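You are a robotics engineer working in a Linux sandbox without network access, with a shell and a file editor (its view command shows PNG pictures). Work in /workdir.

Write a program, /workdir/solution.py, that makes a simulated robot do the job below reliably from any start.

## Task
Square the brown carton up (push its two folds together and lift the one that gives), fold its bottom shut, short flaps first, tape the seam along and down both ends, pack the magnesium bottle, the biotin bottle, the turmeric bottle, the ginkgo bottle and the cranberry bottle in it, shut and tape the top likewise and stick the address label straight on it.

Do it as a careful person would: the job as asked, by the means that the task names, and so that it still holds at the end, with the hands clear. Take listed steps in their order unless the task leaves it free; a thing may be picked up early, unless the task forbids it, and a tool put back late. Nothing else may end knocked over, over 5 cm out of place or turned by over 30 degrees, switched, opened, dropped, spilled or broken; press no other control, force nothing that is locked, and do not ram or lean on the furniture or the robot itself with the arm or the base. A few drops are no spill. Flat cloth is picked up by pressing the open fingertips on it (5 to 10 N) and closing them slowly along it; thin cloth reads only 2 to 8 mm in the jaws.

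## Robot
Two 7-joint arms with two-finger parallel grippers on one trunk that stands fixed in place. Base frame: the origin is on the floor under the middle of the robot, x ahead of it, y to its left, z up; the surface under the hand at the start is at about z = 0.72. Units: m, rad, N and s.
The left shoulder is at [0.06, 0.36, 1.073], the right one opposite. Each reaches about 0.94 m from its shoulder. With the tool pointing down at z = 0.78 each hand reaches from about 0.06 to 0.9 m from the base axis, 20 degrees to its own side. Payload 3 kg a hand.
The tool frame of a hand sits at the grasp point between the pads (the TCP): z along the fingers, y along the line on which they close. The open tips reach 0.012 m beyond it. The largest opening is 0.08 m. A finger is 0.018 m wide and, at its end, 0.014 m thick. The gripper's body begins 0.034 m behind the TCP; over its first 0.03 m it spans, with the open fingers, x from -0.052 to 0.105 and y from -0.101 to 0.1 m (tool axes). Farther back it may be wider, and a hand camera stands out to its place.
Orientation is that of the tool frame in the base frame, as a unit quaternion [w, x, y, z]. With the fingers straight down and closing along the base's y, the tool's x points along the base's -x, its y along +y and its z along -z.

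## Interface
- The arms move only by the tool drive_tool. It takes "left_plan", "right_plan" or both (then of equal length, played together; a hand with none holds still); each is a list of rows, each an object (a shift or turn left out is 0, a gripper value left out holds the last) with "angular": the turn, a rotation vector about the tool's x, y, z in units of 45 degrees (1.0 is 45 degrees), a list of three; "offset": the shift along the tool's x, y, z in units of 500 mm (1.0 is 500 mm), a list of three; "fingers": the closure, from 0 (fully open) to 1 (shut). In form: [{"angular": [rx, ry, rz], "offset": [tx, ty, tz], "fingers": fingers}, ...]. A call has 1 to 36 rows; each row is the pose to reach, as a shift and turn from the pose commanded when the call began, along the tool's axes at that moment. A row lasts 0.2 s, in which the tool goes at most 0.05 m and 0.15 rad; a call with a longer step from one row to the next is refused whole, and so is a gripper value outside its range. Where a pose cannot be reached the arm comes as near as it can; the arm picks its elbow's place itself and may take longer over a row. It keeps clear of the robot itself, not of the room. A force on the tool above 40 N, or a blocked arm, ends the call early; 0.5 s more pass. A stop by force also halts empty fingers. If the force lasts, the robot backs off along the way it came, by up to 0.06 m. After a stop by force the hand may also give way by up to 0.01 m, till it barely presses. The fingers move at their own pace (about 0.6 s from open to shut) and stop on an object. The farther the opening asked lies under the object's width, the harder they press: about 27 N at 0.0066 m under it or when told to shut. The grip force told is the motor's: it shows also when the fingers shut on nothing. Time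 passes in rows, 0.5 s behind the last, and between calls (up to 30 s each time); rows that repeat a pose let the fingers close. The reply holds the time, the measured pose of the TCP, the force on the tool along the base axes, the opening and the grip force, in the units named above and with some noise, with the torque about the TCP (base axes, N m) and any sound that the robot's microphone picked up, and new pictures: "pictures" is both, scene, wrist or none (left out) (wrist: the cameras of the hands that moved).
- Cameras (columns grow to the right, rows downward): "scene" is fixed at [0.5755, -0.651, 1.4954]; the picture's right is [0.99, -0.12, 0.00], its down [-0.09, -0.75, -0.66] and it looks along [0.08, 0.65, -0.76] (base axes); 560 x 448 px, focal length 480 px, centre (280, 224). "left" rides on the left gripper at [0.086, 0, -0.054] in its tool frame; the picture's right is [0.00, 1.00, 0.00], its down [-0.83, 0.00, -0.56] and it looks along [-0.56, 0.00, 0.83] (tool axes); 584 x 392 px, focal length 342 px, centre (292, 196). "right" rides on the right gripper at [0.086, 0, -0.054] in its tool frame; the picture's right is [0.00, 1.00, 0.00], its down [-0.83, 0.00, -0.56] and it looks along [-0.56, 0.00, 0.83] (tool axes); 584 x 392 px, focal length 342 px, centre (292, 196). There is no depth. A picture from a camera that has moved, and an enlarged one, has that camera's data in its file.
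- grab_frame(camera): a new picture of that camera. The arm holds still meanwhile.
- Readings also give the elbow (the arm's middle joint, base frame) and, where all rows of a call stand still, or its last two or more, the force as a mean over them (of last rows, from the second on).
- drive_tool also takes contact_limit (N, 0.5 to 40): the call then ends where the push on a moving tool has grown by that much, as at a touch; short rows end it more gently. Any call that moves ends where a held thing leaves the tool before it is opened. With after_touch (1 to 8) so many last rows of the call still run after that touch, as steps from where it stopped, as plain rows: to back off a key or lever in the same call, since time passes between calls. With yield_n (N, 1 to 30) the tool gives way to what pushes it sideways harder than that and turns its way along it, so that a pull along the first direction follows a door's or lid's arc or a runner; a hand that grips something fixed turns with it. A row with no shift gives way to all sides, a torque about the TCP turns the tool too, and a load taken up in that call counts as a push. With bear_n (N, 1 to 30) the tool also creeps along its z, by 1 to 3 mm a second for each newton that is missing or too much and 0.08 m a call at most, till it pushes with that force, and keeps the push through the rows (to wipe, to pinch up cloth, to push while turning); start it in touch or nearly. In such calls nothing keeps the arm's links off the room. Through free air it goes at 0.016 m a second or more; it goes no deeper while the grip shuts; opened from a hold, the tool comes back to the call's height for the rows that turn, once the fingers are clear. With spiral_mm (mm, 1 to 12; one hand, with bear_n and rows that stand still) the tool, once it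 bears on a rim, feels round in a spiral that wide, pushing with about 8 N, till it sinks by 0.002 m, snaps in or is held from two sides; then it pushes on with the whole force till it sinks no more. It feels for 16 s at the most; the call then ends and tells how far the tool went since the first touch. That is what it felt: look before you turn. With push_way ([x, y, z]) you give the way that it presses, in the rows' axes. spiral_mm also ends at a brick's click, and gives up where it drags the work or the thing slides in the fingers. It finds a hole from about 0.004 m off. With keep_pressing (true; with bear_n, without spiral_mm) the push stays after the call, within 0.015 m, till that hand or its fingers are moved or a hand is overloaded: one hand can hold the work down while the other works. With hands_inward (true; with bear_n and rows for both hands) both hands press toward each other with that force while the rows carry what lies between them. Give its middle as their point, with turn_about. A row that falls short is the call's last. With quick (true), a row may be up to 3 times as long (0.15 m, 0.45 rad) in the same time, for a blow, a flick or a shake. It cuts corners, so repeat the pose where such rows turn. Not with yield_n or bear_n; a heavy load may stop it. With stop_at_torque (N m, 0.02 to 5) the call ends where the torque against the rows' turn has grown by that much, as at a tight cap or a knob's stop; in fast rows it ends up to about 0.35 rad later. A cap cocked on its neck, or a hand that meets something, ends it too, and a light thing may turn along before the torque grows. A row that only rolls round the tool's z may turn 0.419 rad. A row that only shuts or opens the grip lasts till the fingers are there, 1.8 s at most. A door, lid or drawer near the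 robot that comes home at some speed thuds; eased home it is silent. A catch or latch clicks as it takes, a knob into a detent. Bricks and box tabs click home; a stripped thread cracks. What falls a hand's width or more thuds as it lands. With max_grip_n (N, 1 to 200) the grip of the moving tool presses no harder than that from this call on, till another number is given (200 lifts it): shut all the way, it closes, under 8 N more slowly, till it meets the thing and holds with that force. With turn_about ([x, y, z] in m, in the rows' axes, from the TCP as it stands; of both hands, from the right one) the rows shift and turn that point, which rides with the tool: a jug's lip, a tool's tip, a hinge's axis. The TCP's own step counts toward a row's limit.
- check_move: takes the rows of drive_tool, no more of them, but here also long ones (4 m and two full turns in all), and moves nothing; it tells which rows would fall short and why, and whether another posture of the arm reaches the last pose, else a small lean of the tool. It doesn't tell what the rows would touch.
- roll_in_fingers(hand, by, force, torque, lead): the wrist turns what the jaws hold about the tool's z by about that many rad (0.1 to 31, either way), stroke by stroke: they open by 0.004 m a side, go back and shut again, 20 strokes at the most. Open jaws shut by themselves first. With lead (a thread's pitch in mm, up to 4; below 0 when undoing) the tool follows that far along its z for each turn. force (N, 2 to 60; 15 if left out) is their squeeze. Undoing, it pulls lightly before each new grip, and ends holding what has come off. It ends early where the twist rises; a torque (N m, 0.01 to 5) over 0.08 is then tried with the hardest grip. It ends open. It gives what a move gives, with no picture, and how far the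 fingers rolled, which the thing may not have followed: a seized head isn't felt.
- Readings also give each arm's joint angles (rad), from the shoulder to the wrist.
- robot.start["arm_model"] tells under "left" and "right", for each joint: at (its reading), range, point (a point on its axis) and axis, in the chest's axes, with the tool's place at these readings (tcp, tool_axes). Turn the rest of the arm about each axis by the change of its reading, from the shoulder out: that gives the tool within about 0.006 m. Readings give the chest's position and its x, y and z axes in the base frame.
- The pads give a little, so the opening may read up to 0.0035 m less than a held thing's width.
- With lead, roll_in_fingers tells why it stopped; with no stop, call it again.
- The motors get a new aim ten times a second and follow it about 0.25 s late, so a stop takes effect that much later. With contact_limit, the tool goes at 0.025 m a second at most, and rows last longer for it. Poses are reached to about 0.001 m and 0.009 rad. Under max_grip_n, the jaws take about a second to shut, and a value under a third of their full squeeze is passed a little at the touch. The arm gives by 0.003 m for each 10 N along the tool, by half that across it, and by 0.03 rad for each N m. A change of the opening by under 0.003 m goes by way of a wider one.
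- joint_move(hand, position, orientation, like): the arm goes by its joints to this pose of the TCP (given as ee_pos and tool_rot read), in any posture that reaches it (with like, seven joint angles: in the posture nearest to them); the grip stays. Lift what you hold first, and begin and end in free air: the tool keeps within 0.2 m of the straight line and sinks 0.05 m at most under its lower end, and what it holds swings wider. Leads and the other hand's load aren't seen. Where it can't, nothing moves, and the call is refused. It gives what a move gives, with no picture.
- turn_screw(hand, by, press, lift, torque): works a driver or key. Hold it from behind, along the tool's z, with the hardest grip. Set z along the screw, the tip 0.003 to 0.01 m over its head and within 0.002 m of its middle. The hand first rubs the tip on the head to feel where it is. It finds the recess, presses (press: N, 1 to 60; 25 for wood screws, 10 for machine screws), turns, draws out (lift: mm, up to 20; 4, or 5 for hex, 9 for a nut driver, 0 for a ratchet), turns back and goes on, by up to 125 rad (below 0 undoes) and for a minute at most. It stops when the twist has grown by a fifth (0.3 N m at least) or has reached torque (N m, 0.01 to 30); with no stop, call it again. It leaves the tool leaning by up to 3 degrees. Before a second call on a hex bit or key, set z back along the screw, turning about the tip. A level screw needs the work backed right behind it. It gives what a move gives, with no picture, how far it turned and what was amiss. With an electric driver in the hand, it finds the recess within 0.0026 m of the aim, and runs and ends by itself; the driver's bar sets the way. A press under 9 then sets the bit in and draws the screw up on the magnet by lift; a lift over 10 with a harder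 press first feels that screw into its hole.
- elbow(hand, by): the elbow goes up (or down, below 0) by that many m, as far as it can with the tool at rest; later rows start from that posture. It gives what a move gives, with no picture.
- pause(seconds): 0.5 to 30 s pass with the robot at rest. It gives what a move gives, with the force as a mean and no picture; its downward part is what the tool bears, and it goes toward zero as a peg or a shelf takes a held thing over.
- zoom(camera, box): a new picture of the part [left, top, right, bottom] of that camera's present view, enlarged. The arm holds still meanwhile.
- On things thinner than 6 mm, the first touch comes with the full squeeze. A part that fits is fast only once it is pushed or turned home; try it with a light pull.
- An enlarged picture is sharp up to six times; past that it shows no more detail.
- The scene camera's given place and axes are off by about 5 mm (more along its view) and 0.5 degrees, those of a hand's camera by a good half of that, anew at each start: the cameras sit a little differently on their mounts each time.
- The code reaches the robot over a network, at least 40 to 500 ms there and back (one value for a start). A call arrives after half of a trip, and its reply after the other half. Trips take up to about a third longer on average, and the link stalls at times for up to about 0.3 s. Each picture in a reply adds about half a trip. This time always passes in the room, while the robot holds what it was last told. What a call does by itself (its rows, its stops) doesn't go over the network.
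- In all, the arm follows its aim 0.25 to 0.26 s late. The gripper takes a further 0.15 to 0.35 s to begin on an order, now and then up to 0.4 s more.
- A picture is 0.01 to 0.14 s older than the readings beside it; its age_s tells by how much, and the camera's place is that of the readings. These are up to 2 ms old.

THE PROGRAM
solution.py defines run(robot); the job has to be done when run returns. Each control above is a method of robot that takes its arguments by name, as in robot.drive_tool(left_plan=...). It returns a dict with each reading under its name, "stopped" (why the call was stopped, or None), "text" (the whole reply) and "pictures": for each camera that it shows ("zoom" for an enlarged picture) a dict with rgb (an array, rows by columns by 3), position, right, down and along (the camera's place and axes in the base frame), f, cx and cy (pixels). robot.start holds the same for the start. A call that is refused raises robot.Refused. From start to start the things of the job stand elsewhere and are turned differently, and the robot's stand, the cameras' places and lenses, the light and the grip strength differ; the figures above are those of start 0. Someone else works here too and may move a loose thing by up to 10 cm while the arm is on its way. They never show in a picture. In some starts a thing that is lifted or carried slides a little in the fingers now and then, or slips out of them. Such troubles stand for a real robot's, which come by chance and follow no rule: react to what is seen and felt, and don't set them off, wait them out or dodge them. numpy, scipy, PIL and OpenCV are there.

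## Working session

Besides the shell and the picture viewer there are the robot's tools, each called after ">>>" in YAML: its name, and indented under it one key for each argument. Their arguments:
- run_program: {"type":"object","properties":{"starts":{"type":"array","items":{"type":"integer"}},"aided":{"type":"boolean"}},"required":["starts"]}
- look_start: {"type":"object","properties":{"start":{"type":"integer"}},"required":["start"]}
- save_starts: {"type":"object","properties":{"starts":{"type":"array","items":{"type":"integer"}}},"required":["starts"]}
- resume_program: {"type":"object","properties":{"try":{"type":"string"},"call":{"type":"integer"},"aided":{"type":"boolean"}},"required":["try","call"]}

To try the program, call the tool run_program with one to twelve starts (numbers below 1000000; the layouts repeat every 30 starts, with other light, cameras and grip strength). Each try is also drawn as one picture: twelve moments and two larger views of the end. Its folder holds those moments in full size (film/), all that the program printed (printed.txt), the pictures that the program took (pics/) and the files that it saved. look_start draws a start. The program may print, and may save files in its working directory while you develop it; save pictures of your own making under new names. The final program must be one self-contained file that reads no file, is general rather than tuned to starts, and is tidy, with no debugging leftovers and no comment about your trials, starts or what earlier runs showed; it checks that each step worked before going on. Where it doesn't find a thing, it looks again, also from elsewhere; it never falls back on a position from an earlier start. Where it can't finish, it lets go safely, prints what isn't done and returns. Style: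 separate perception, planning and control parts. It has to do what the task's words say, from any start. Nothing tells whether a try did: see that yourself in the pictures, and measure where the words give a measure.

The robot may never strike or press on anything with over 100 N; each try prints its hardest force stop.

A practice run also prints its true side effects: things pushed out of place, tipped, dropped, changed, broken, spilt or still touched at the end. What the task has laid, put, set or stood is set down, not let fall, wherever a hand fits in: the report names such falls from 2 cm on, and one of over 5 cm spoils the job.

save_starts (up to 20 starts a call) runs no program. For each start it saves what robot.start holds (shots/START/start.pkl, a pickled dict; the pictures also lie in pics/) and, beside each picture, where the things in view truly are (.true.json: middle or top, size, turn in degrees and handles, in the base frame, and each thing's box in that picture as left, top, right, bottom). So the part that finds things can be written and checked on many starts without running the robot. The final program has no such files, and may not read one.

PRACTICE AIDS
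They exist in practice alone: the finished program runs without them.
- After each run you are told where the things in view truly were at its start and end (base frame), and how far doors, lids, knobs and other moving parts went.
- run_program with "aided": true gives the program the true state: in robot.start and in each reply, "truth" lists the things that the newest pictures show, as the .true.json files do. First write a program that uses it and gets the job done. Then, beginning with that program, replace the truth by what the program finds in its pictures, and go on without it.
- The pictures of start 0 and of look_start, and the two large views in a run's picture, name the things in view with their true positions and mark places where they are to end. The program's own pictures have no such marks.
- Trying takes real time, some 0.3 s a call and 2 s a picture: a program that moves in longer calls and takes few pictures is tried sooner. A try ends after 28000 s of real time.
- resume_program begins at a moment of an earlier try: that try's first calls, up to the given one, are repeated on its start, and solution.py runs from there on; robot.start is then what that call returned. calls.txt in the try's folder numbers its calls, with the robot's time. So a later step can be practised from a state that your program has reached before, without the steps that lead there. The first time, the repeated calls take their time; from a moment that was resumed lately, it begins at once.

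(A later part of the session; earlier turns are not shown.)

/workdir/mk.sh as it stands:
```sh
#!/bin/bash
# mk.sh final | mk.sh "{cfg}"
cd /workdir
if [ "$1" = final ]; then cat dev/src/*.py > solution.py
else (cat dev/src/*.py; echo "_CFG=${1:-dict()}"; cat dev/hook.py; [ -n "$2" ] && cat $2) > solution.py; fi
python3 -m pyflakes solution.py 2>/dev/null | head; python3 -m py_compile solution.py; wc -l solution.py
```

```bash
cd /workdir; cp -r dev/src dev/src_bak5; ./mk.sh "dict(maxtries=5,maxtrouble=6,bottle=(.17,(3,15),2),gun=(.3,(6,30),1))"
```

```text
2265 solution.py
```

>>> run_program:
  starts: [90,91,92,93,94,96,97,42,44,47,50,55]
  aided: true

```text
start 90: the program ran to its end; ended at 337 s after 181 calls; force stops 0; side effects: none; picture: runs/079_start90/film.png
truly, at the start (base frame, m): brown carton middle [0.662, -0.082, 0.722], turned -72.0 degrees; magnesium bottle middle [0.618, 0.085, 0.764], turned -71.0 degrees; brown carton inside top [0.615, -0.097, 0.798], turned -72.0 degrees; biotin bottle middle [0.648, 0.242, 0.758], turned -137.0 degrees; turmeric bottle middle [0.72, 0.125, 0.763], turned -72.0 degrees; ginkgo bottle middle [0.73, 0.2, 0.761], turned -108.0 degrees; cranberry bottle middle [0.831, 0.089, 0.762], turned -123.0 degrees; address label middle [0.89, 0.228, 0.795], turned -87.0 degrees; brown carton back bottom flap middle [0.619, -0.253, 0.731], turned to 0.0 degrees (shut 90.0, open 0.0); brown carton back wall middle [0.709, -0.224, 0.731], turned to 178.0 degrees (shut 90.0, open 0.0); brown carton front bottom flap middle [0.573, -0.111, 0.722], turned to 0.0 degrees (shut 90.0, open 0.0); brown carton left bottom flap middle [0.567, -0.081, 0.728], turned to 0.0 degrees (shut 90.0,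 open 0.0); brown carton back top flap middle [0.798, -0.195, 0.731], turned to 0.0 degrees (shut 90.0, open 0.0); red tape gun middle [0.793, -0.419, 0.749], turned 5.0 degrees; brown carton left wall middle [0.653, -0.053, 0.728], turned to 2.0 degrees (shut 90.0, open 0.0); brown carton front top flap middle [0.751, -0.053, 0.722], turned to 0.0 degrees (shut 90.0, open 0.0)
truly, at the end (base frame, m): brown carton middle [0.627, -0.144, 0.722], turned -89.0 degrees; magnesium bottle middle [0.618, 0.085, 0.764], turned -71.0 degrees; brown carton inside top [0.577, -0.145, 0.799], turned -89.0 degrees; biotin bottle middle [0.648, 0.242, 0.758], turned -137.0 degrees; turmeric bottle middle [0.72, 0.125, 0.763], turned -72.0 degrees; ginkgo bottle middle [0.73, 0.2, 0.761], turned -108.0 degrees; cranberry bottle middle [0.649, 0.16, 0.762], turned -123.0 degrees; address label middle [0.89, 0.228, 0.795], turned -87.0 degrees; brown carton back bottom flap middle [0.536, -0.29, 0.766], turned to 0.0 degrees (shut 90.0, open 0.0); brown carton left bottom flap middle [0.536, -0.112, 0.746], turned to 0.0 degrees (shut 90.0, open 0.0); brown carton right bottom flap middle [0.541, -0.323, 0.742], turned to -0.0 degrees (shut 90.0, open 0.0); brown carton back wall middle [0.63, -0.288, 0.766], turned to 164.5 degrees (shut 90.0, open 0.0); brown carton left wall middle [0.626, -0.11, 0.746], turned to 15.5 degrees (shut 90.0, open 0.0); brown carton front bottom flap middle [0.533, -0.146, 0.722], turned to -0.2 degrees (shut 90.0, open 0.0); brown carton right wall middle [0.631, -0.322, 0.742], turned to 15.5 degrees (shut 90.0, open 0.0); brown carton back top flap middle [0.724, -0.286, 0.766], turned to 0.0 degrees (shut 90.0, open 0.0)
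truly, parts that move: brown carton back bottom flap turns from 90 (shut) to 0 (open) degrees: 0 at the start, 0 to 0 on the way, 0 at the end; brown carton back wall turns from 90 (shut) to 0 (open) degrees: 178 at the start, 126.8 to 178 on the way, 164.5 at the end; brown carton front bottom flap turns from 90 (shut) to 0 (open) degrees: 0 at the start, -0.3 to 0.1 on the way, -0.2 at the end; brown carton left bottom flap turns from 90 (shut) to 0 (open) degrees: 0 at the start, 0 to 0 on the way, 0 at the end; brown carton back top flap turns from 90 (shut) to 0 (open) degrees: 0 at the start, 0 to 0 on the way, 0 at the end; brown carton left wall turns from 90 (shut) to 0 (open) degrees: 2 at the start, 2 to 53.2 on the way, 15.5 at the end; brown carton front top flap turns from 90 (shut) to 0 (open) degrees: 0 at the start, 0 to 0.2 on the way, 0.2 at the end; brown carton left top flap turns from 90 (shut) to 0 (open) degrees: 0 at the start, 0 to 0 on the way, 0 at the end
Trying again: it found no way there; nothing moved
Trying again: it found no way there; nothing moved
Trying again: it found no way there; nothing moved
Trying again: it found no way there; nothing moved
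Trying again: it found no way there; nothing moved
Trying again: it found no way there; nothing moved

start 91: the program ran to its end; ended at 243 s after 164 calls; force stops 0; side effects: none; picture: runs/079_start91/film.png
truly, at the start (base frame, m): brown carton middle [0.7, -0.036, 0.722], turned -96.0 degrees; magnesium bottle middle [0.602, 0.129, 0.764], turned -65.0 degrees; brown carton inside top [0.651, -0.031, 0.798], turned -96.0 degrees; biotin bottle middle [0.653, 0.239, 0.758], turned -87.0 degrees; turmeric bottle middle [0.703, 0.132, 0.763], turned -60.0 degrees; ginkgo bottle middle [0.759, 0.24, 0.761], turned -113.0 degrees; cranberry bottle middle [0.821, 0.166, 0.762], turned -101.0 degrees; address label middle [0.936, 0.211, 0.795], turned -115.0 degrees; brown carton back bottom flap middle [0.591, -0.176, 0.731], turned to 0.0 degrees (shut 90.0, open 0.0); brown carton front bottom flap middle [0.607, -0.026, 0.722], turned to 0.0 degrees (shut 90.0, open 0.0); display hook middle [0.721, 0.363, 0.755], turned -90.0 degrees; brown carton left bottom flap middle [0.614, 0.003, 0.728], turned to 0.0 degrees (shut 90.0, open 0.0); brown carton back wall middle [0.685, -0.185, 0.731], turned to 178.0 degrees (shut 90.0, open 0.0); display hook middle [0.721, 0.415, 0.755], turned -90.0 degrees; brown carton left wall middle [0.704, -0.006, 0.728], turned to 2.0 degrees (shut 90.0, open 0.0); stand post middle [0.815, 0.375, 0.809], turned -90.0 degrees
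truly, at the end (base frame, m): brown carton middle [0.636, -0.114, 0.722], turned -92.0 degrees; magnesium bottle middle [0.602, 0.129, 0.764], turned -65.0 degrees; brown carton inside top [0.587, -0.112, 0.799], turned -92.0 degrees; biotin bottle middle [0.653, 0.239, 0.758], turned -87.0 degrees; turmeric bottle middle [0.703, 0.132, 0.763], turned -60.0 degrees; ginkgo bottle middle [0.759, 0.24, 0.761], turned -113.0 degrees; cranberry bottle middle [0.821, 0.166, 0.762], turned -101.0 degrees; address label middle [0.936, 0.211, 0.795], turned -115.0 degrees; brown carton back bottom flap middle [0.537, -0.255, 0.764], turned to 0.0 degrees (shut 90.0, open 0.0); brown carton left bottom flap middle [0.548, -0.077, 0.745], turned to -0.2 degrees (shut 90.0, open 0.0); brown carton right bottom flap middle [0.54, -0.288, 0.741], turned to -0.0 degrees (shut 90.0, open 0.0); brown carton back wall middle [0.631, -0.259, 0.764], turned to 165.2 degrees (shut 90.0, open 0.0); brown carton front bottom flap middle [0.543, -0.11, 0.722], turned to -0.0 degrees (shut 90.0, open 0.0); brown carton left wall middle [0.638, -0.081, 0.745], turned to 14.8 degrees (shut 90.0, open 0.0); brown carton right wall middle [0.63, -0.292, 0.741], turned to 14.8 degrees (shut 90.0, open 0.0); brown carton back top flap middle [0.725, -0.262, 0.764], turned to 0.0 degrees (shut 90.0, open 0.0)
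truly, parts that move: brown carton back bottom flap turns from 90 (shut) to 0 (open) degrees: 0 at the start, 0 to 0 on the way, 0 at the end; brown carton front bottom flap turns from 90 (shut) to 0 (open) degrees: 0 at the start, -0.4 to 0.2 on the way, -0 at the end; brown carton left bottom flap turns from 90 (shut) to 0 (open) degrees: 0 at the start, -0.2 to 0.1 on the way, -0.2 at the end; brown carton back wall turns from 90 (shut) to 0 (open) degrees: 178 at the start, 126.4 to 178 on the way, 165.2 at the end; brown carton left wall turns from 90 (shut) to 0 (open) degrees: 2 at the start, 2 to 53.6 on the way, 14.8 at the end; brown carton back top flap turns from 90 (shut) to 0 (open) degrees: 0 at the start, 0 to 0 on the way, 0 at the end; brown carton left top flap turns from 90 (shut) to 0 (open) degrees: 0 at the start, 0 to 0 on the way, 0 at the end; brown carton front top flap turns from 90 (shut) to 0 (open) degrees: 0 at the start, 0 to 0.3 on the way, 0.3 at the end
Trying again: it found no way there; nothing moved
Trying again: it found no way there; nothing moved
Trying again: it found no way there; nothing moved
Trying again: it found no way there; nothing moved
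Trying again: it found no way there; nothing moved
Trying again: it found no way there; nothing moved

start 92: the program ran to its end; ended at 458 s after 256 calls; force stops 0; side effects: none; picture: runs/079_start92/film.png
truly, at the start (base frame, m): brown carton middle [0.678, -0.104, 0.722], turned -78.0 degrees; magnesium bottle middle [0.615, 0.063, 0.764], turned -92.0 degrees; brown carton inside top [0.63, -0.114, 0.798], turned -78.0 degrees; biotin bottle middle [0.603, 0.211, 0.758], turned -71.0 degrees; turmeric bottle middle [0.709, 0.122, 0.763], turned -57.0 degrees; ginkgo bottle middle [0.621, 0.134, 0.761], turned -86.0 degrees; cranberry bottle middle [0.788, 0.145, 0.762], turned -99.0 degrees; address label middle [0.926, 0.218, 0.795], turned -77.0 degrees; brown carton back bottom flap middle [0.617, -0.269, 0.731], turned to 0.0 degrees (shut 90.0, open 0.0); brown carton front bottom flap middle [0.587, -0.123, 0.722], turned to 0.0 degrees (shut 90.0, open 0.0); brown carton left bottom flap middle [0.584, -0.093, 0.728], turned to 0.0 degrees (shut 90.0, open 0.0); display hook middle [0.721, 0.363, 0.755], turned -90.0 degrees; brown carton back wall middle [0.709, -0.25, 0.731], turned to 178.0 degrees (shut 90.0, open 0.0); stand post middle [0.815, 0.375, 0.809], turned -90.0 degrees; display hook middle [0.721, 0.415, 0.755], turned -90.0 degrees; brown carton left wall middle [0.672, -0.074, 0.728], turned to 2.0 degrees (shut 90.0, open 0.0)
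truly, at the end (base frame, m): brown carton middle [0.647, -0.054, 0.851], turned -179.0 degrees; magnesium bottle middle [0.615, 0.063, 0.764], turned -92.0 degrees; biotin bottle middle [0.603, 0.211, 0.758], turned -71.0 degrees; turmeric bottle middle [0.709, 0.122, 0.763], turned -57.0 degrees; ginkgo bottle middle [0.621, 0.134, 0.761], turned -86.0 degrees; cranberry bottle middle [0.788, 0.145, 0.762], turned -99.0 degrees; address label middle [0.926, 0.218, 0.795], turned -77.0 degrees; brown carton front bottom flap middle [0.647, -0.084, 0.93], turned to 52.4 degrees (shut 90.0, open 0.0); brown carton back bottom flap middle [0.644, -0.177, 0.93], turned to 52.3 degrees (shut 90.0, open 0.0); brown carton right bottom flap middle [0.577, -0.133, 0.904], turned to 88.5 degrees (shut 90.0, open 0.0); brown carton right wall middle [0.539, -0.133, 0.851], turned to 88.1 degrees (shut 90.0, open 0.0); brown carton back wall middle [0.645, -0.208, 0.851], turned to 91.9 degrees (shut 90.0, open 0.0); brown carton left bottom flap middle [0.714, -0.129, 0.904], turned to 88.5 degrees (shut 90.0, open 0.0); brown carton right top flap middle [0.539, -0.132, 0.762], turned to -0.0 degrees (shut 90.0, open 0.0); brown carton front top flap middle [0.647, -0.055, 0.758], turned to 1.4 degrees (shut 90.0, open 0.0); brown carton back top flap middle [0.645, -0.208, 0.758], turned to 0.1 degrees (shut 90.0, open 0.0)
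truly, parts that move: brown carton back bottom flap turns from 90 (shut) to 0 (open) degrees: 0 at the start, -1.5 to 90.1 on the way, 52.3 at the end; brown carton front bottom flap turns from 90 (shut) to 0 (open) degrees: 0 at the start, -1.5 to 90.1 on the way, 52.4 at the end; brown carton left bottom flap turns from 90 (shut) to 0 (open) degrees: 0 at the start, 0 to 91.4 on the way, 88.5 at the end; brown carton back wall turns from 90 (shut) to 0 (open) degrees: 178 at the start, 45 to 178 on the way, 91.9 at the end; brown carton left wall turns from 90 (shut) to 0 (open) degrees: 2 at the start, 2 to 88.1 on the way, 88.1 at the end; brown carton left top flap turns from 90 (shut) to 0 (open) degrees: 0 at the start, 0 to 1 on the way, 1 at the end; brown carton back top flap turns from 90 (shut) to 0 (open) degrees: 0 at the start, -0.6 to 1.6 on the way, 0.1 at the end; brown carton front top flap turns from 90 (shut) to 0 (open) degrees: 0 at the start, 0 to 2.4 on the way, 1.4 at the end
Trying again: stopped in row 28 (right hand): the held thing left the tool; the commanded pose is now the measured one
Trying again: it found no way there; nothing moved
Trying again: it found no way there; nothing moved
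Trying again: it found no way there; nothing moved
Trying again: it found no way there; nothing moved
Trying again: it found no way there; nothing moved

start 93: the program ran to its end; ended at 305 s after 174 calls; force stops 0; side effects: none; picture: runs/079_start93/film.png
truly, at the start (base frame, m): brown carton middle [0.701, -0.097, 0.722], turned -100.0 degrees; magnesium bottle middle [0.617, 0.143, 0.764], turned -88.0 degrees; brown carton inside top [0.652, -0.088, 0.798], turned -100.0 degrees; biotin bottle middle [0.625, 0.22, 0.758], turned -115.0 degrees; turmeric bottle middle [0.733, 0.113, 0.763], turned -68.0 degrees; ginkgo bottle middle [0.73, 0.216, 0.761], turned -88.0 degrees; cranberry bottle middle [0.838, 0.04, 0.762], turned -92.0 degrees; address label middle [0.936, 0.243, 0.795], turned -58.0 degrees; brown carton back bottom flap middle [0.584, -0.229, 0.731], turned to 0.0 degrees (shut 90.0, open 0.0); brown carton front bottom flap middle [0.609, -0.081, 0.722], turned to 0.0 degrees (shut 90.0, open 0.0); brown carton left bottom flap middle [0.618, -0.052, 0.728], turned to 0.0 degrees (shut 90.0, open 0.0); brown carton back wall middle [0.677, -0.244, 0.731], turned to 178.0 degrees (shut 90.0, open 0.0); brown carton left wall middle [0.706, -0.067, 0.728], turned to 2.0 degrees (shut 90.0, open 0.0); brown carton back top flap middle [0.769, -0.26, 0.731], turned to 0.0 degrees (shut 90.0, open 0.0); brown carton left top flap middle [0.795, -0.082, 0.728], turned to 0.0 degrees (shut 90.0, open 0.0); brown carton front top flap middle [0.794, -0.112, 0.722], turned to 0.0 degrees (shut 90.0, open 0.0)
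truly, at the end (base frame, m): brown carton middle [0.636, -0.115, 0.722], turned -92.0 degrees; magnesium bottle middle [0.617, 0.143, 0.764], turned -88.0 degrees; brown carton inside top [0.587, -0.113, 0.799], turned -92.0 degrees; biotin bottle middle [0.625, 0.22, 0.758], turned -115.0 degrees; turmeric bottle middle [0.733, 0.113, 0.763], turned -68.0 degrees; ginkgo bottle middle [0.73, 0.216, 0.761], turned -88.0 degrees; cranberry bottle middle [0.684, 0.16, 0.762], turned -93.0 degrees; address label middle [0.936, 0.243, 0.795], turned -58.0 degrees; brown carton back bottom flap middle [0.537, -0.255, 0.767], turned to 0.0 degrees (shut 90.0, open 0.0); brown carton left bottom flap middle [0.548, -0.078, 0.746], turned to 0.1 degrees (shut 90.0, open 0.0); brown carton right bottom flap middle [0.54, -0.289, 0.743], turned to -0.0 degrees (shut 90.0, open 0.0); brown carton back wall middle [0.631, -0.259, 0.767], turned to 163.9 degrees (shut 90.0, open 0.0); brown carton left wall middle [0.638, -0.082, 0.746], turned to 16.1 degrees (shut 90.0, open 0.0); brown carton right wall middle [0.629, -0.293, 0.743], turned to 16.1 degrees (shut 90.0, open 0.0); brown carton front bottom flap middle [0.542, -0.111, 0.722], turned to -0.2 degrees (shut 90.0, open 0.0); brown carton back top flap middle [0.725, -0.263, 0.767], turned to 0.0 degrees (shut 90.0, open 0.0)
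truly, parts that move: brown carton back bottom flap turns from 90 (shut) to 0 (open) degrees: 0 at the start, 0 to 0 on the way, 0 at the end; brown carton front bottom flap turns from 90 (shut) to 0 (open) degrees: 0 at the start, -0.8 to 0.1 on the way, -0.2 at the end; brown carton left bottom flap turns from 90 (shut) to 0 (open) degrees: 0 at the start, 0 to 0.1 on the way, 0.1 at the end; brown carton back wall turns from 90 (shut) to 0 (open) degrees: 178 at the start, 126.1 to 178 on the way, 163.9 at the end; brown carton left wall turns from 90 (shut) to 0 (open) degrees: 2 at the start, 2 to 53.9 on the way, 16.1 at the end; brown carton back top flap turns from 90 (shut) to 0 (open) degrees: 0 at the start, 0 to 0 on the way, 0 at the end; brown carton left top flap turns from 90 (shut) to 0 (open) degrees: 0 at the start, 0 to 0.1 on the way, 0.1 at the end; brown carton front top flap turns from 90 (shut) to 0 (open) degrees: 0 at the start, 0 to 0.3 on the way, 0.3 at the end
Trying again: the fingers did not catch the cranberry bottle
Trying again: it found no way there; nothing moved
Trying again: it found no way there; nothing moved
Trying again: it found no way there; nothing moved
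Trying again: it found no way there; nothing moved
Trying again: it found no way there; nothing moved

start 94: the program ran to its end; ended at 289 s after 182 calls; force stops 0; side effects: none; picture: runs/079_start94/film.png
truly, at the start (base frame, m): brown carton middle [0.692, -0.09, 0.722], turned -70.0 degrees; magnesium bottle middle [0.6, 0.132, 0.764], turned -85.0 degrees; brown carton inside top [0.646, -0.107, 0.798], turned -70.0 degrees; biotin bottle middle [0.628, 0.218, 0.758], turned -108.0 degrees; turmeric bottle middle [0.716, 0.114, 0.763], turned -73.0 degrees; ginkgo bottle middle [0.747, 0.254, 0.761], turned -74.0 degrees; cranberry bottle middle [0.834, 0.028, 0.762], turned -78.0 degrees; address label middle [0.929, 0.211, 0.795], turned -79.0 degrees; brown carton back bottom flap middle [0.656, -0.263, 0.731], turned to 0.0 degrees (shut 90.0, open 0.0); brown carton front bottom flap middle [0.604, -0.122, 0.722], turned to 0.0 degrees (shut 90.0, open 0.0); brown carton right bottom flap middle [0.67, -0.29, 0.724], turned to -0.0 degrees (shut 90.0, open 0.0); brown carton left bottom flap middle [0.598, -0.092, 0.728], turned to 0.0 degrees (shut 90.0, open 0.0); brown carton back wall middle [0.744, -0.23, 0.731], turned to 178.0 degrees (shut 90.0, open 0.0); brown carton left wall middle [0.682, -0.061, 0.728], turned to 2.0 degrees (shut 90.0, open 0.0); display hook middle [0.721, 0.363, 0.755], turned -90.0 degrees; brown carton back top flap middle [0.832, -0.198, 0.731], turned to 0.0 degrees (shut 90.0, open 0.0)
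truly, at the end (base frame, m): brown carton middle [0.629, -0.117, 0.722], turned -88.0 degrees; magnesium bottle middle [0.6, 0.132, 0.764], turned -85.0 degrees; brown carton inside top [0.58, -0.118, 0.799], turned -88.0 degrees; biotin bottle middle [0.628, 0.218, 0.758], turned -108.0 degrees; turmeric bottle middle [0.716, 0.114, 0.763], turned -73.0 degrees; ginkgo bottle middle [0.747, 0.254, 0.761], turned -74.0 degrees; cranberry bottle middle [0.773, 0.167, 0.762], turned -78.0 degrees; address label middle [0.929, 0.211, 0.795], turned -79.0 degrees; brown carton back bottom flap middle [0.541, -0.265, 0.765], turned to 0.0 degrees (shut 90.0, open 0.0); brown carton left bottom flap middle [0.539, -0.087, 0.745], turned to 0.1 degrees (shut 90.0, open 0.0); brown carton right bottom flap middle [0.546, -0.298, 0.742], turned to -0.0 degrees (shut 90.0, open 0.0); brown carton back wall middle [0.634, -0.261, 0.765], turned to 164.9 degrees (shut 90.0, open 0.0); brown carton left wall middle [0.628, -0.084, 0.745], turned to 15.1 degrees (shut 90.0, open 0.0); brown carton front bottom flap middle [0.536, -0.12, 0.722], turned to -0.4 degrees (shut 90.0, open 0.0); brown carton right wall middle [0.636, -0.295, 0.741], turned to 15.1 degrees (shut 90.0, open 0.0); brown carton back top flap middle [0.728, -0.258, 0.765], turned to 0.0 degrees (shut 90.0, open 0.0)
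truly, parts that move: brown carton back bottom flap turns from 90 (shut) to 0 (open) degrees: 0 at the start, 0 to 0 on the way, 0 at the end; brown carton front bottom flap turns from 90 (shut) to 0 (open) degrees: 0 at the start, -0.6 to 0.1 on the way, -0.4 at the end; brown carton right bottom flap turns from 90 (shut) to 0 (open) degrees: -0 at the start, -0 to -0 on the way, -0 at the end; brown carton left bottom flap turns from 90 (shut) to 0 (open) degrees: 0 at the start, 0 to 0.1 on the way, 0.1 at the end; brown carton back wall turns from 90 (shut) to 0 (open) degrees: 178 at the start, 126.4 to 178 on the way, 164.9 at the end; brown carton left wall turns from 90 (shut) to 0 (open) degrees: 2 at the start, 2 to 53.6 on the way, 15.1 at the end; brown carton back top flap turns from 90 (shut) to 0 (open) degrees: 0 at the start, 0 to 0 on the way, 0 at the end; brown carton left top flap turns from 90 (shut) to 0 (open) degrees: 0 at the start, 0 to 0 on the way, 0 at the end
Trying again: it found no way there; nothing moved
Trying again: it found no way there; nothing moved
Trying again: it found no way there; nothing moved
Trying again: it found no way there; nothing moved
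Trying again: it found no way there; nothing moved
Trying again: it found no way there; nothing moved

start 96: the program ran to its end; ended at 260 s after 165 calls; force stops 0; side effects: none; picture: runs/079_start96/film.png
truly, at the start (base frame, m): brown carton middle [0.685, -0.04, 0.722], turned -89.0 degrees; magnesium bottle middle [0.606, 0.142, 0.764], turned -87.0 degrees; brown carton inside top [0.636, -0.041, 0.798], turned -89.0 degrees; biotin bottle middle [0.669, 0.266, 0.758], turned -89.0 degrees; turmeric bottle middle [0.723, 0.12, 0.763], turned -66.0 degrees; ginkgo bottle middle [0.744, 0.243, 0.761], turned -76.0 degrees; cranberry bottle middle [0.825, 0.176, 0.762], turned -101.0 degrees; address label middle [0.941, 0.172, 0.795], turned -98.0 degrees; brown carton back wall middle [0.689, -0.189, 0.731], turned to 178.0 degrees (shut 90.0, open 0.0); brown carton back bottom flap middle [0.595, -0.192, 0.731], turned to 0.0 degrees (shut 90.0, open 0.0); brown carton right wall middle [0.69, -0.22, 0.724], turned to 2.0 degrees (shut 90.0, open 0.0); brown carton right bottom flap middle [0.6, -0.222, 0.724], turned to -0.0 degrees (shut 90.0, open 0.0); brown carton back top flap middle [0.783, -0.187, 0.731], turned to 0.0 degrees (shut 90.0, open 0.0); brown carton left wall middle [0.685, -0.01, 0.728], turned to 2.0 degrees (shut 90.0, open 0.0); brown carton front bottom flap middle [0.592, -0.042, 0.722], turned to 0.0 degrees (shut 90.0, open 0.0); display hook middle [0.721, 0.363, 0.755], turned -90.0 degrees
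truly, at the end (base frame, m): brown carton middle [0.631, -0.113, 0.722], turned -90.0 degrees; magnesium bottle middle [0.606, 0.142, 0.764], turned -87.0 degrees; brown carton inside top [0.581, -0.113, 0.799], turned -90.0 degrees; biotin bottle middle [0.669, 0.266, 0.758], turned -89.0 degrees; turmeric bottle middle [0.723, 0.12, 0.763], turned -66.0 degrees; ginkgo bottle middle [0.744, 0.243, 0.761], turned -76.0 degrees; cranberry bottle middle [0.825, 0.176, 0.762], turned -101.0 degrees; address label middle [0.941, 0.172, 0.795], turned -98.0 degrees; brown carton back bottom flap middle [0.536, -0.257, 0.765], turned to 0.0 degrees (shut 90.0, open 0.0); brown carton left bottom flap middle [0.541, -0.079, 0.746], turned to 0.0 degrees (shut 90.0, open 0.0); brown carton right bottom flap middle [0.54, -0.29, 0.742], turned to -0.0 degrees (shut 90.0, open 0.0); brown carton back wall middle [0.63, -0.258, 0.765], turned to 164.7 degrees (shut 90.0, open 0.0); brown carton left wall middle [0.631, -0.08, 0.745], turned to 15.3 degrees (shut 90.0, open 0.0); brown carton front bottom flap middle [0.537, -0.113, 0.722], turned to -0.5 degrees (shut 90.0, open 0.0); brown carton right wall middle [0.63, -0.291, 0.742], turned to 15.3 degrees (shut 90.0, open 0.0); brown carton back top flap middle [0.724, -0.258, 0.765], turned to 0.0 degrees (shut 90.0, open 0.0)
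truly, parts that move: brown carton back wall turns from 90 (shut) to 0 (open) degrees: 178 at the start, 126.1 to 178 on the way, 164.7 at the end; brown carton back bottom flap turns from 90 (shut) to 0 (open) degrees: 0 at the start, 0 to 0 on the way, 0 at the end; brown carton right wall turns from 90 (shut) to 0 (open) degrees: 2 at the start, 2 to 53.9 on the way, 15.3 at the end; brown carton right bottom flap turns from 90 (shut) to 0 (open) degrees: -0 at the start, -0 to -0 on the way, -0 at the end; brown carton back top flap turns from 90 (shut) to 0 (open) degrees: 0 at the start, 0 to 0 on the way, 0 at the end; brown carton left wall turns from 90 (shut) to 0 (open) degrees: 2 at the start, 2 to 53.9 on the way, 15.3 at the end; brown carton front bottom flap turns from 90 (shut) to 0 (open) degrees: 0 at the start, -0.6 to 0.1 on the way, -0.5 at the end; brown carton left bottom flap turns from 90 (shut) to 0 (open) degrees: 0 at the start, 0 to 0 on the way, 0 at the end
Trying again: it found no way there; nothing moved
Trying again: it found no way there; nothing moved
Trying again: it found no way there; nothing moved
Trying again: it found no way there; nothing moved
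Trying again: it found no way there; nothing moved
Trying again: it found no way there; nothing moved

start 97: the program ran to its end; ended at 235 s after 142 calls; force stops 0; side effects: none; picture: runs/079_start97/film.png
truly, at the start (base frame, m): brown carton middle [0.744, -0.03, 0.722], turned -93.0 degrees; magnesium bottle middle [0.607, 0.13, 0.764], turned -75.0 degrees; brown carton inside top [0.694, -0.027, 0.798], turned -93.0 degrees; biotin bottle middle [0.685, 0.232, 0.758], turned -102.0 degrees; turmeric bottle middle [0.7, 0.128, 0.763], turned -59.0 degrees; ginkgo bottle middle [0.766, 0.242, 0.761], turned -114.0 degrees; cranberry bottle middle [0.824, 0.147, 0.762], turned -115.0 degrees; address label middle [0.935, 0.201, 0.795], turned -80.0 degrees; brown carton back bottom flap middle [0.643, -0.175, 0.731], turned to 0.0 degrees (shut 90.0, open 0.0); brown carton back wall middle [0.737, -0.179, 0.731], turned to 178.0 degrees (shut 90.0, open 0.0); brown carton front bottom flap middle [0.65, -0.025, 0.722], turned to 0.0 degrees (shut 90.0, open 0.0); brown carton left bottom flap middle [0.655, 0.005, 0.728], turned to 0.0 degrees (shut 90.0, open 0.0); brown carton back top flap middle [0.83, -0.184, 0.731], turned to 0.0 degrees (shut 90.0, open 0.0); brown carton left wall middle [0.745, 0.0, 0.728], turned to 2.0 degrees (shut 90.0, open 0.0); display hook middle [0.721, 0.363, 0.755], turned -90.0 degrees; display hook middle [0.721, 0.415, 0.755], turned -90.0 degrees
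truly, at the end (base frame, m): brown carton middle [0.628, -0.114, 0.722], turned -91.0 degrees; magnesium bottle middle [0.607, 0.13, 0.764], turned -75.0 degrees; brown carton inside top [0.579, -0.113, 0.798], turned -91.0 degrees; biotin bottle middle [0.685, 0.232, 0.758], turned -102.0 degrees; turmeric bottle middle [0.7, 0.128, 0.763], turned -59.0 degrees; ginkgo bottle middle [0.766, 0.242, 0.761], turned -114.0 degrees; cranberry bottle middle [0.824, 0.147, 0.762], turned -115.0 degrees; address label middle [0.935, 0.201, 0.795], turned -80.0 degrees; brown carton back bottom flap middle [0.532, -0.257, 0.766], turned to 0.0 degrees (shut 90.0, open 0.0); brown carton left bottom flap middle [0.539, -0.079, 0.746], turned to 0.1 degrees (shut 90.0, open 0.0); brown carton right bottom flap middle [0.536, -0.29, 0.742], turned to -0.0 degrees (shut 90.0, open 0.0); brown carton back wall middle [0.626, -0.258, 0.766], turned to 164.2 degrees (shut 90.0, open 0.0); brown carton left wall middle [0.629, -0.08, 0.746], turned to 15.8 degrees (shut 90.0, open 0.0); brown carton front bottom flap middle [0.534, -0.112, 0.722], turned to 0.0 degrees (shut 90.0, open 0.0); brown carton right wall middle [0.625, -0.291, 0.742], turned to 15.8 degrees (shut 90.0, open 0.0); brown carton back top flap middle [0.72, -0.259, 0.766], turned to 0.0 degrees (shut 90.0, open 0.0)
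truly, parts that move: brown carton back bottom flap turns from 90 (shut) to 0 (open) degrees: 0 at the start, 0 to 0 on the way, 0 at the end; brown carton back wall turns from 90 (shut) to 0 (open) degrees: 178 at the start, 125.8 to 178 on the way, 164.2 at the end; brown carton front bottom flap turns from 90 (shut) to 0 (open) degrees: 0 at the start, 0 to 0.3 on the way, 0 at the end; brown carton left bottom flap turns from 90 (shut) to 0 (open) degrees: 0 at the start, 0 to 0.1 on the way, 0.1 at the end; brown carton back top flap turns from 90 (shut) to 0 (open) degrees: 0 at the start, 0 to 0 on the way, 0 at the end; brown carton left wall turns from 90 (shut) to 0 (open) degrees: 2 at the start, 2 to 54.2 on the way, 15.8 at the end; brown carton left top flap turns from 90 (shut) to 0 (open) degrees: 0 at the start, 0 to 0.1 on the way, 0.1 at the end; brown carton front top flap turns from 90 (shut) to 0 (open) degrees: 0 at the start, 0 to 0.2 on the way, 0.2 at the end
Trying again: it found no way there; nothing moved
Trying again: it found no way there; nothing moved
Trying again: it found no way there; nothing moved
Trying again: it found no way there; nothing moved
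Trying again: it found no way there; nothing moved
Trying again: it found no way there; nothing moved

start 42: the program ran to its end; ended at 285 s after 182 calls; force stops 0; side effects: none; picture: runs/079_start42/film.png
truly, at the start (base frame, m): brown carton middle [0.698, -0.077, 0.722], turned -80.0 degrees; magnesium bottle middle [0.602, 0.113, 0.764], turned -71.0 degrees; brown carton inside top [0.649, -0.086, 0.798], turned -80.0 degrees; biotin bottle middle [0.634, 0.194, 0.758], turned -108.0 degrees; turmeric bottle middle [0.697, 0.091, 0.763], turned -67.0 degrees; ginkgo bottle middle [0.734, 0.205, 0.761], turned -122.0 degrees; cranberry bottle middle [0.856, 0.098, 0.762], turned -89.0 degrees; address label middle [0.932, 0.233, 0.795], turned -90.0 degrees; brown carton back bottom flap middle [0.632, -0.241, 0.731], turned to 0.0 degrees (shut 90.0, open 0.0); brown carton front bottom flap middle [0.606, -0.093, 0.722], turned to 0.0 degrees (shut 90.0, open 0.0); brown carton left bottom flap middle [0.604, -0.063, 0.728], turned to 0.0 degrees (shut 90.0, open 0.0); display hook middle [0.721, 0.363, 0.755], turned -90.0 degrees; stand post middle [0.815, 0.375, 0.809], turned -90.0 degrees; brown carton back wall middle [0.724, -0.225, 0.731], turned to 178.0 degrees (shut 90.0, open 0.0); display hook middle [0.721, 0.415, 0.755], turned -90.0 degrees; brown carton left wall middle [0.693, -0.047, 0.728], turned to 2.0 degrees (shut 90.0, open 0.0)
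truly, at the end (base frame, m): brown carton middle [0.633, -0.138, 0.722], turned -90.0 degrees; magnesium bottle middle [0.602, 0.113, 0.764], turned -71.0 degrees; brown carton inside top [0.583, -0.138, 0.799], turned -90.0 degrees; biotin bottle middle [0.634, 0.194, 0.758], turned -108.0 degrees; turmeric bottle middle [0.697, 0.091, 0.763], turned -67.0 degrees; ginkgo bottle middle [0.734, 0.205, 0.761], turned -122.0 degrees; cranberry bottle middle [0.773, 0.118, 0.762], turned -89.0 degrees; address label middle [0.932, 0.233, 0.795], turned -90.0 degrees; brown carton back bottom flap middle [0.539, -0.282, 0.767], turned to 0.0 degrees (shut 90.0, open 0.0); brown carton left bottom flap middle [0.543, -0.105, 0.746], turned to 0.0 degrees (shut 90.0, open 0.0); brown carton right bottom flap middle [0.543, -0.316, 0.743], turned to -0.0 degrees (shut 90.0, open 0.0); brown carton back wall middle [0.633, -0.282, 0.766], turned to 164.3 degrees (shut 90.0, open 0.0); brown carton left wall middle [0.633, -0.104, 0.746], turned to 15.7 degrees (shut 90.0, open 0.0); brown carton front bottom flap middle [0.539, -0.138, 0.722], turned to -0.9 degrees (shut 90.0, open 0.0); brown carton right wall middle [0.633, -0.316, 0.742], turned to 15.7 degrees (shut 90.0, open 0.0); brown carton back top flap middle [0.727, -0.282, 0.766], turned to 0.0 degrees (shut 90.0, open 0.0)
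truly, parts that move: brown carton back bottom flap turns from 90 (shut) to 0 (open) degrees: 0 at the start, 0 to 0 on the way, 0 at the end; brown carton front bottom flap turns from 90 (shut) to 0 (open) degrees: 0 at the start, -0.9 to 0.1 on the way, -0.9 at the end; brown carton left bottom flap turns from 90 (shut) to 0 (open) degrees: 0 at the start, 0 to 0 on the way, 0 at the end; brown carton back wall turns from 90 (shut) to 0 (open) degrees: 178 at the start, 125.9 to 178 on the way, 164.3 at the end; brown carton left wall turns from 90 (shut) to 0 (open) degrees: 2 at the start, 2 to 54.1 on the way, 15.7 at the end; brown carton left top flap turns from 90 (shut) to 0 (open) degrees: 0 at the start, 0 to 0 on the way, 0 at the end; brown carton front top flap turns from 90 (shut) to 0 (open) degrees: 0 at the start, 0 to 0.3 on the way, 0.3 at the end; brown carton right bottom flap turns from 90 (shut) to 0 (open) degrees: -0 at the start, -0 to -0 on the way, -0 at the end
Trying again: it found no way there; nothing moved
Trying again: it found no way there; nothing moved
Trying again: it found no way there; nothing moved
Trying again: it found no way there; nothing moved
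Trying again: it found no way there; nothing moved
Trying again: it found no way there; nothing moved

start 44: the program ran to its end; ended at 261 s after 143 calls; force stops 0; side effects: none; picture: runs/079_start44/film.png
truly, at the start (base frame, m): brown carton middle [0.735, -0.06, 0.722], turned -90.0 degrees; magnesium bottle middle [0.625, 0.125, 0.764], turned -80.0 degrees; brown carton inside top [0.685, -0.06, 0.798], turned -90.0 degrees; biotin bottle middle [0.655, 0.21, 0.758], turned -105.0 degrees; turmeric bottle middle [0.715, 0.125, 0.763], turned -65.0 degrees; ginkgo bottle middle [0.755, 0.21, 0.761], turned -90.0 degrees; cranberry bottle middle [0.805, 0.125, 0.762], turned -98.0 degrees; address label middle [0.93, 0.165, 0.795], turned -90.0 degrees; brown carton back bottom flap middle [0.641, -0.21, 0.731], turned to 0.0 degrees (shut 90.0, open 0.0); brown carton back wall middle [0.735, -0.21, 0.731], turned to 178.0 degrees (shut 90.0, open 0.0); brown carton front bottom flap middle [0.641, -0.06, 0.722], turned to 0.0 degrees (shut 90.0, open 0.0); brown carton left bottom flap middle [0.645, -0.03, 0.728], turned to 0.0 degrees (shut 90.0, open 0.0); brown carton back top flap middle [0.829, -0.21, 0.731], turned to 0.0 degrees (shut 90.0, open 0.0); red tape gun middle [0.779, -0.428, 0.749], turned 10.0 degrees; brown carton left wall middle [0.735, -0.03, 0.728], turned to 2.0 degrees (shut 90.0, open 0.0); brown carton front top flap middle [0.829, -0.06, 0.722], turned to 0.0 degrees (shut 90.0, open 0.0)
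truly, at the end (base frame, m): brown carton middle [0.63, -0.111, 0.722], turned -90.0 degrees; magnesium bottle middle [0.625, 0.125, 0.764], turned -80.0 degrees; brown carton inside top [0.581, -0.112, 0.798], turned -90.0 degrees; biotin bottle middle [0.655, 0.21, 0.758], turned -105.0 degrees; turmeric bottle middle [0.715, 0.125, 0.763], turned -65.0 degrees; ginkgo bottle middle [0.755, 0.21, 0.761], turned -90.0 degrees; cranberry bottle middle [0.805, 0.125, 0.762], turned -98.0 degrees; address label middle [0.93, 0.165, 0.795], turned -90.0 degrees; brown carton back bottom flap middle [0.538, -0.256, 0.767], turned to 0.0 degrees (shut 90.0, open 0.0); brown carton left bottom flap middle [0.54, -0.079, 0.746], turned to 0.0 degrees (shut 90.0, open 0.0); brown carton right bottom flap middle [0.542, -0.29, 0.742], turned to -0.0 degrees (shut 90.0, open 0.0); brown carton back wall middle [0.632, -0.256, 0.767], turned to 164.2 degrees (shut 90.0, open 0.0); brown carton left wall middle [0.63, -0.078, 0.746], turned to 15.8 degrees (shut 90.0, open 0.0); brown carton front bottom flap middle [0.536, -0.112, 0.722], turned to 0.1 degrees (shut 90.0, open 0.0); brown carton right wall middle [0.632, -0.289, 0.742], turned to 15.8 degrees (shut 90.0, open 0.0); brown carton back top flap middle [0.725, -0.255, 0.767], turned to 0.0 degrees (shut 90.0, open 0.0)
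truly, parts that move: brown carton back bottom flap turns from 90 (shut) to 0 (open) degrees: 0 at the start, 0 to 0 on the way, 0 at the end; brown carton back wall turns from 90 (shut) to 0 (open) degrees: 178 at the start, 126 to 178 on the way, 164.2 at the end; brown carton front bottom flap turns from 90 (shut) to 0 (open) degrees: 0 at the start, 0 to 0.3 on the way, 0.1 at the end; brown carton left bottom flap turns from 90 (shut) to 0 (open) degrees: 0 at the start, 0 to 0 on the way, 0 at the end; brown carton back top flap turns from 90 (shut) to 0 (open) degrees: 0 at the start, 0 to 0 on the way, 0 at the end; brown carton left wall turns from 90 (shut) to 0 (open) degrees: 2 at the start, 2 to 54 on the way, 15.8 at the end; brown carton front top flap turns from 90 (shut) to 0 (open) degrees: 0 at the start, 0 to 0.2 on the way, 0.2 at the end; brown carton left top flap turns from 90 (shut) to 0 (open) degrees: 0 at the start, 0 to 0 on the way, 0 at the end
Trying again: it found no way there; nothing moved
Trying again: it found no way there; nothing moved
Trying again: it found no way there; nothing moved
Trying again: it found no way there; nothing moved
Trying again: it found no way there; nothing moved
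Trying again: it found no way there; nothing moved

start 47: the program ran to its end; ended at 274 s after 142 calls; force stops 0; side effects: none; picture: runs/079_start47/film.png
truly, at the start (base frame, m): brown carton middle [0.735, -0.06, 0.722], turned -90.0 degrees; magnesium bottle middle [0.625, 0.125, 0.764], turned -80.0 degrees; brown carton inside top [0.685, -0.06, 0.798], turned -90.0 degrees; biotin bottle middle [0.655, 0.21, 0.758], turned -105.0 degrees; turmeric bottle middle [0.715, 0.125, 0.763], turned -65.0 degrees; ginkgo bottle middle [0.755, 0.21, 0.761], turned -90.0 degrees; cranberry bottle middle [0.805, 0.125, 0.762], turned -98.0 degrees; address label middle [0.93, 0.165, 0.795], turned -90.0 degrees; brown carton back bottom flap middle [0.641, -0.21, 0.731], turned to 0.0 degrees (shut 90.0, open 0.0); brown carton back wall middle [0.735, -0.21, 0.731], turned to 178.0 degrees (shut 90.0, open 0.0); brown carton front bottom flap middle [0.641, -0.06, 0.722], turned to 0.0 degrees (shut 90.0, open 0.0); brown carton back top flap middle [0.829, -0.21, 0.731], turned to 0.0 degrees (shut 90.0, open 0.0); brown carton left bottom flap middle [0.645, -0.03, 0.728], turned to 0.0 degrees (shut 90.0, open 0.0); brown carton left wall middle [0.735, -0.03, 0.728], turned to 2.0 degrees (shut 90.0, open 0.0); display hook middle [0.721, 0.363, 0.755], turned -90.0 degrees; display hook middle [0.721, 0.415, 0.755], turned -90.0 degrees
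truly, at the end (base frame, m): brown carton middle [0.632, -0.112, 0.722], turned -90.0 degrees; magnesium bottle middle [0.625, 0.125, 0.764], turned -80.0 degrees; brown carton inside top [0.582, -0.112, 0.799], turned -90.0 degrees; biotin bottle middle [0.655, 0.21, 0.758], turned -105.0 degrees; turmeric bottle middle [0.715, 0.125, 0.763], turned -65.0 degrees; ginkgo bottle middle [0.755, 0.21, 0.761], turned -90.0 degrees; cranberry bottle middle [0.805, 0.125, 0.762], turned -98.0 degrees; address label middle [0.93, 0.165, 0.795], turned -90.0 degrees; brown carton back bottom flap middle [0.538, -0.257, 0.765], turned to 0.0 degrees (shut 90.0, open 0.0); brown carton left bottom flap middle [0.542, -0.079, 0.745], turned to -0.0 degrees (shut 90.0, open 0.0); brown carton right bottom flap middle [0.542, -0.29, 0.742], turned to -0.0 degrees (shut 90.0, open 0.0); brown carton back wall middle [0.632, -0.256, 0.765], turned to 164.7 degrees (shut 90.0, open 0.0); brown carton left wall middle [0.631, -0.079, 0.745], turned to 15.3 degrees (shut 90.0, open 0.0); brown carton front bottom flap middle [0.538, -0.112, 0.722], turned to -0.0 degrees (shut 90.0, open 0.0); brown carton right wall middle [0.632, -0.29, 0.742], turned to 15.3 degrees (shut 90.0, open 0.0); brown carton back top flap middle [0.726, -0.256, 0.765], turned to 0.0 degrees (shut 90.0, open 0.0)
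truly, parts that move: brown carton back bottom flap turns from 90 (shut) to 0 (open) degrees: 0 at the start, 0 to 0 on the way, 0 at the end; brown carton back wall turns from 90 (shut) to 0 (open) degrees: 178 at the start, 126.8 to 178 on the way, 164.7 at the end; brown carton front bottom flap turns from 90 (shut) to 0 (open) degrees: 0 at the start, -0.7 to 0.1 on the way, -0 at the end; brown carton back top flap turns from 90 (shut) to 0 (open) degrees: 0 at the start, 0 to 0 on the way, 0 at the end; brown carton left bottom flap turns from 90 (shut) to 0 (open) degrees: 0 at the start, 0 to 0 on the way, -0 at the end; brown carton left wall turns from 90 (shut) to 0 (open) degrees: 2 at the start, 2 to 53.2 on the way, 15.3 at the end; brown carton left top flap turns from 90 (shut) to 0 (open) degrees: 0 at the start, 0 to 0 on the way, 0 at the end; brown carton right wall turns from 90 (shut) to 0 (open) degrees: 2 at the start, 2 to 16.5 on the way, 15.3 at the end
Trying again: it found no way there; nothing moved
Trying again: it found no way there; nothing moved
Trying again: it found no way there; nothing moved
Trying again: it found no way there; nothing moved
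Trying again: it found no way there; nothing moved
Trying again: it found no way there; nothing moved

start 50: the program ran to its end; ended at 224 s after 144 calls; force stops 0; side effects: none; picture: runs/079_start50/film.png
truly, at the start (base frame, m): brown carton middle [0.735, -0.06, 0.722], turned -90.0 degrees; magnesium bottle middle [0.625, 0.125, 0.764], turned -80.0 degrees; brown carton inside top [0.685, -0.06, 0.798], turned -90.0 degrees; biotin bottle middle [0.655, 0.21, 0.758], turned -105.0 degrees; turmeric bottle middle [0.715, 0.125, 0.763], turned -65.0 degrees; ginkgo bottle middle [0.755, 0.21, 0.761], turned -90.0 degrees; cranberry bottle middle [0.805, 0.125, 0.762], turned -98.0 degrees; address label middle [0.93, 0.165, 0.795], turned -90.0 degrees; display hook middle [0.721, 0.363, 0.755], turned -90.0 degrees; brown carton back bottom flap middle [0.641, -0.21, 0.731], turned to 0.0 degrees (shut 90.0, open 0.0); brown carton right bottom flap middle [0.645, -0.24, 0.724], turned to -0.0 degrees (shut 90.0, open 0.0); display hook middle [0.721, 0.415, 0.755], turned -90.0 degrees; stand post middle [0.815, 0.375, 0.809], turned -90.0 degrees; display hook middle [0.721, 0.467, 0.755], turned -90.0 degrees; parts holder middle [0.755, 0.415, 0.742], turned -90.0 degrees; brown carton front bottom flap middle [0.641, -0.06, 0.722], turned to 0.0 degrees (shut 90.0, open 0.0)
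truly, at the end (base frame, m): brown carton middle [0.632, -0.112, 0.722], turned -90.0 degrees; magnesium bottle middle [0.625, 0.125, 0.764], turned -80.0 degrees; brown carton inside top [0.582, -0.112, 0.799], turned -90.0 degrees; biotin bottle middle [0.655, 0.21, 0.758], turned -105.0 degrees; turmeric bottle middle [0.715, 0.125, 0.763], turned -65.0 degrees; ginkgo bottle middle [0.755, 0.21, 0.761], turned -90.0 degrees; cranberry bottle middle [0.805, 0.125, 0.762], turned -98.0 degrees; address label middle [0.93, 0.165, 0.795], turned -90.0 degrees; brown carton back bottom flap middle [0.538, -0.257, 0.765], turned to 0.0 degrees (shut 90.0, open 0.0); brown carton left bottom flap middle [0.542, -0.079, 0.745], turned to 0.0 degrees (shut 90.0, open 0.0); brown carton right bottom flap middle [0.542, -0.29, 0.742], turned to -0.0 degrees (shut 90.0, open 0.0); brown carton back wall middle [0.632, -0.257, 0.765], turned to 164.7 degrees (shut 90.0, open 0.0); brown carton left wall middle [0.631, -0.079, 0.745], turned to 15.3 degrees (shut 90.0, open 0.0); brown carton front bottom flap middle [0.538, -0.113, 0.722], turned to -0.1 degrees (shut 90.0, open 0.0); brown carton right wall middle [0.632, -0.29, 0.742], turned to 15.3 degrees (shut 90.0, open 0.0); brown carton back top flap middle [0.726, -0.257, 0.765], turned to 0.0 degrees (shut 90.0, open 0.0)
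truly, parts that move: brown carton back bottom flap turns from 90 (shut) to 0 (open) degrees: 0 at the start, 0 to 0 on the way, 0 at the end; brown carton right bottom flap turns from 90 (shut) to 0 (open) degrees: -0 at the start, -0 to -0 on the way, -0 at the end; brown carton front bottom flap turns from 90 (shut) to 0 (open) degrees: 0 at the start, -0.7 to 0.1 on the way, -0.1 at the end; brown carton left bottom flap turns from 90 (shut) to 0 (open) degrees: 0 at the start, 0 to 0 on the way, 0 at the end; brown carton back wall turns from 90 (shut) to 0 (open) degrees: 178 at the start, 126.1 to 178 on the way, 164.7 at the end; brown carton right wall turns from 90 (shut) to 0 (open) degrees: 2 at the start, 2 to 53.9 on the way, 15.3 at the end; brown carton left wall turns from 90 (shut) to 0 (open) degrees: 2 at the start, 2 to 53.9 on the way, 15.3 at the end; brown carton left top flap turns from 90 (shut) to 0 (open) degrees: 0 at the start, 0 to 0 on the way, 0 at the end
Trying again: it found no way there; nothing moved
Trying again: it found no way there; nothing moved
Trying again: it found no way there; nothing moved
Trying again: it found no way there; nothing moved
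Trying again: it found no way there; nothing moved
Trying again: it found no way there; nothing moved

start 55: the program ran to its end; ended at 226 s after 144 calls; force stops 0; side effects: none; picture: runs/079_start55/film.png
truly, at the start (base frame, m): brown carton middle [0.735, -0.06, 0.722], turned -90.0 degrees; magnesium bottle middle [0.625, 0.125, 0.764], turned -80.0 degrees; brown carton inside top [0.685, -0.06, 0.798], turned -90.0 degrees; biotin bottle middle [0.655, 0.21, 0.758], turned -105.0 degrees; turmeric bottle middle [0.715, 0.125, 0.763], turned -65.0 degrees; ginkgo bottle middle [0.755, 0.21, 0.761], turned -90.0 degrees; cranberry bottle middle [0.805, 0.125, 0.762], turned -98.0 degrees; address label middle [0.93, 0.165, 0.795], turned -90.0 degrees; display hook middle [0.721, 0.363, 0.755], turned -90.0 degrees; stand post middle [0.815, 0.375, 0.809], turned -90.0 degrees; brown carton back bottom flap middle [0.641, -0.21, 0.731], turned to 0.0 degrees (shut 90.0, open 0.0); display hook middle [0.721, 0.415, 0.755], turned -90.0 degrees; brown carton back wall middle [0.735, -0.21, 0.731], turned to 178.0 degrees (shut 90.0, open 0.0); stand post middle [0.815, 0.455, 0.809], turned -90.0 degrees; display hook middle [0.721, 0.467, 0.755], turned -90.0 degrees; parts holder middle [0.755, 0.415, 0.742], turned -90.0 degrees
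truly, at the end (base frame, m): brown carton middle [0.634, -0.111, 0.722], turned -89.0 degrees; magnesium bottle middle [0.625, 0.125, 0.764], turned -80.0 degrees; brown carton inside top [0.584, -0.112, 0.799], turned -89.0 degrees; biotin bottle middle [0.655, 0.21, 0.758], turned -105.0 degrees; turmeric bottle middle [0.715, 0.125, 0.763], turned -65.0 degrees; ginkgo bottle middle [0.755, 0.21, 0.761], turned -90.0 degrees; cranberry bottle middle [0.805, 0.125, 0.762], turned -98.0 degrees; address label middle [0.93, 0.165, 0.795], turned -90.0 degrees; brown carton back bottom flap middle [0.543, -0.257, 0.766], turned to 0.0 degrees (shut 90.0, open 0.0); brown carton left bottom flap middle [0.543, -0.08, 0.746], turned to 0.0 degrees (shut 90.0, open 0.0); brown carton right bottom flap middle [0.547, -0.291, 0.742], turned to -0.0 degrees (shut 90.0, open 0.0); brown carton back wall middle [0.636, -0.256, 0.766], turned to 164.5 degrees (shut 90.0, open 0.0); brown carton left wall middle [0.633, -0.078, 0.746], turned to 15.5 degrees (shut 90.0, open 0.0); brown carton front bottom flap middle [0.54, -0.113, 0.722], turned to -0.1 degrees (shut 90.0, open 0.0); brown carton right wall middle [0.637, -0.289, 0.742], turned to 15.5 degrees (shut 90.0, open 0.0); brown carton back top flap middle [0.73, -0.254, 0.766], turned to 0.0 degrees (shut 90.0, open 0.0)
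truly, parts that move: brown carton back bottom flap turns from 90 (shut) to 0 (open) degrees: 0 at the start, 0 to 0 on the way, 0 at the end; brown carton back wall turns from 90 (shut) to 0 (open) degrees: 178 at the start, 126.2 to 178 on the way, 164.5 at the end; brown carton left bottom flap turns from 90 (shut) to 0 (open) degrees: 0 at the start, 0 to 0 on the way, 0 at the end; brown carton front bottom flap turns from 90 (shut) to 0 (open) degrees: 0 at the start, -0.2 to 0.1 on the way, -0.1 at the end; brown carton left wall turns from 90 (shut) to 0 (open) degrees: 2 at the start, 2 to 53.8 on the way, 15.5 at the end; brown carton left top flap turns from 90 (shut) to 0 (open) degrees: 0 at the start, 0 to 0 on the way, 0 at the end; brown carton right wall turns from 90 (shut) to 0 (open) degrees: 2 at the start, 2 to 16 on the way, 15.5 at the end; brown carton right bottom flap turns from 90 (shut) to 0 (open) degrees: -0 at the start, -0 to -0 on the way, -0 at the end
Trying again: it found no way there; nothing moved
Trying again: it found no way there; nothing moved
Trying again: it found no way there; nothing moved
Trying again: it found no way there; nothing moved
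Trying again: it found no way there; nothing moved
Trying again: it found no way there; nothing moved
```

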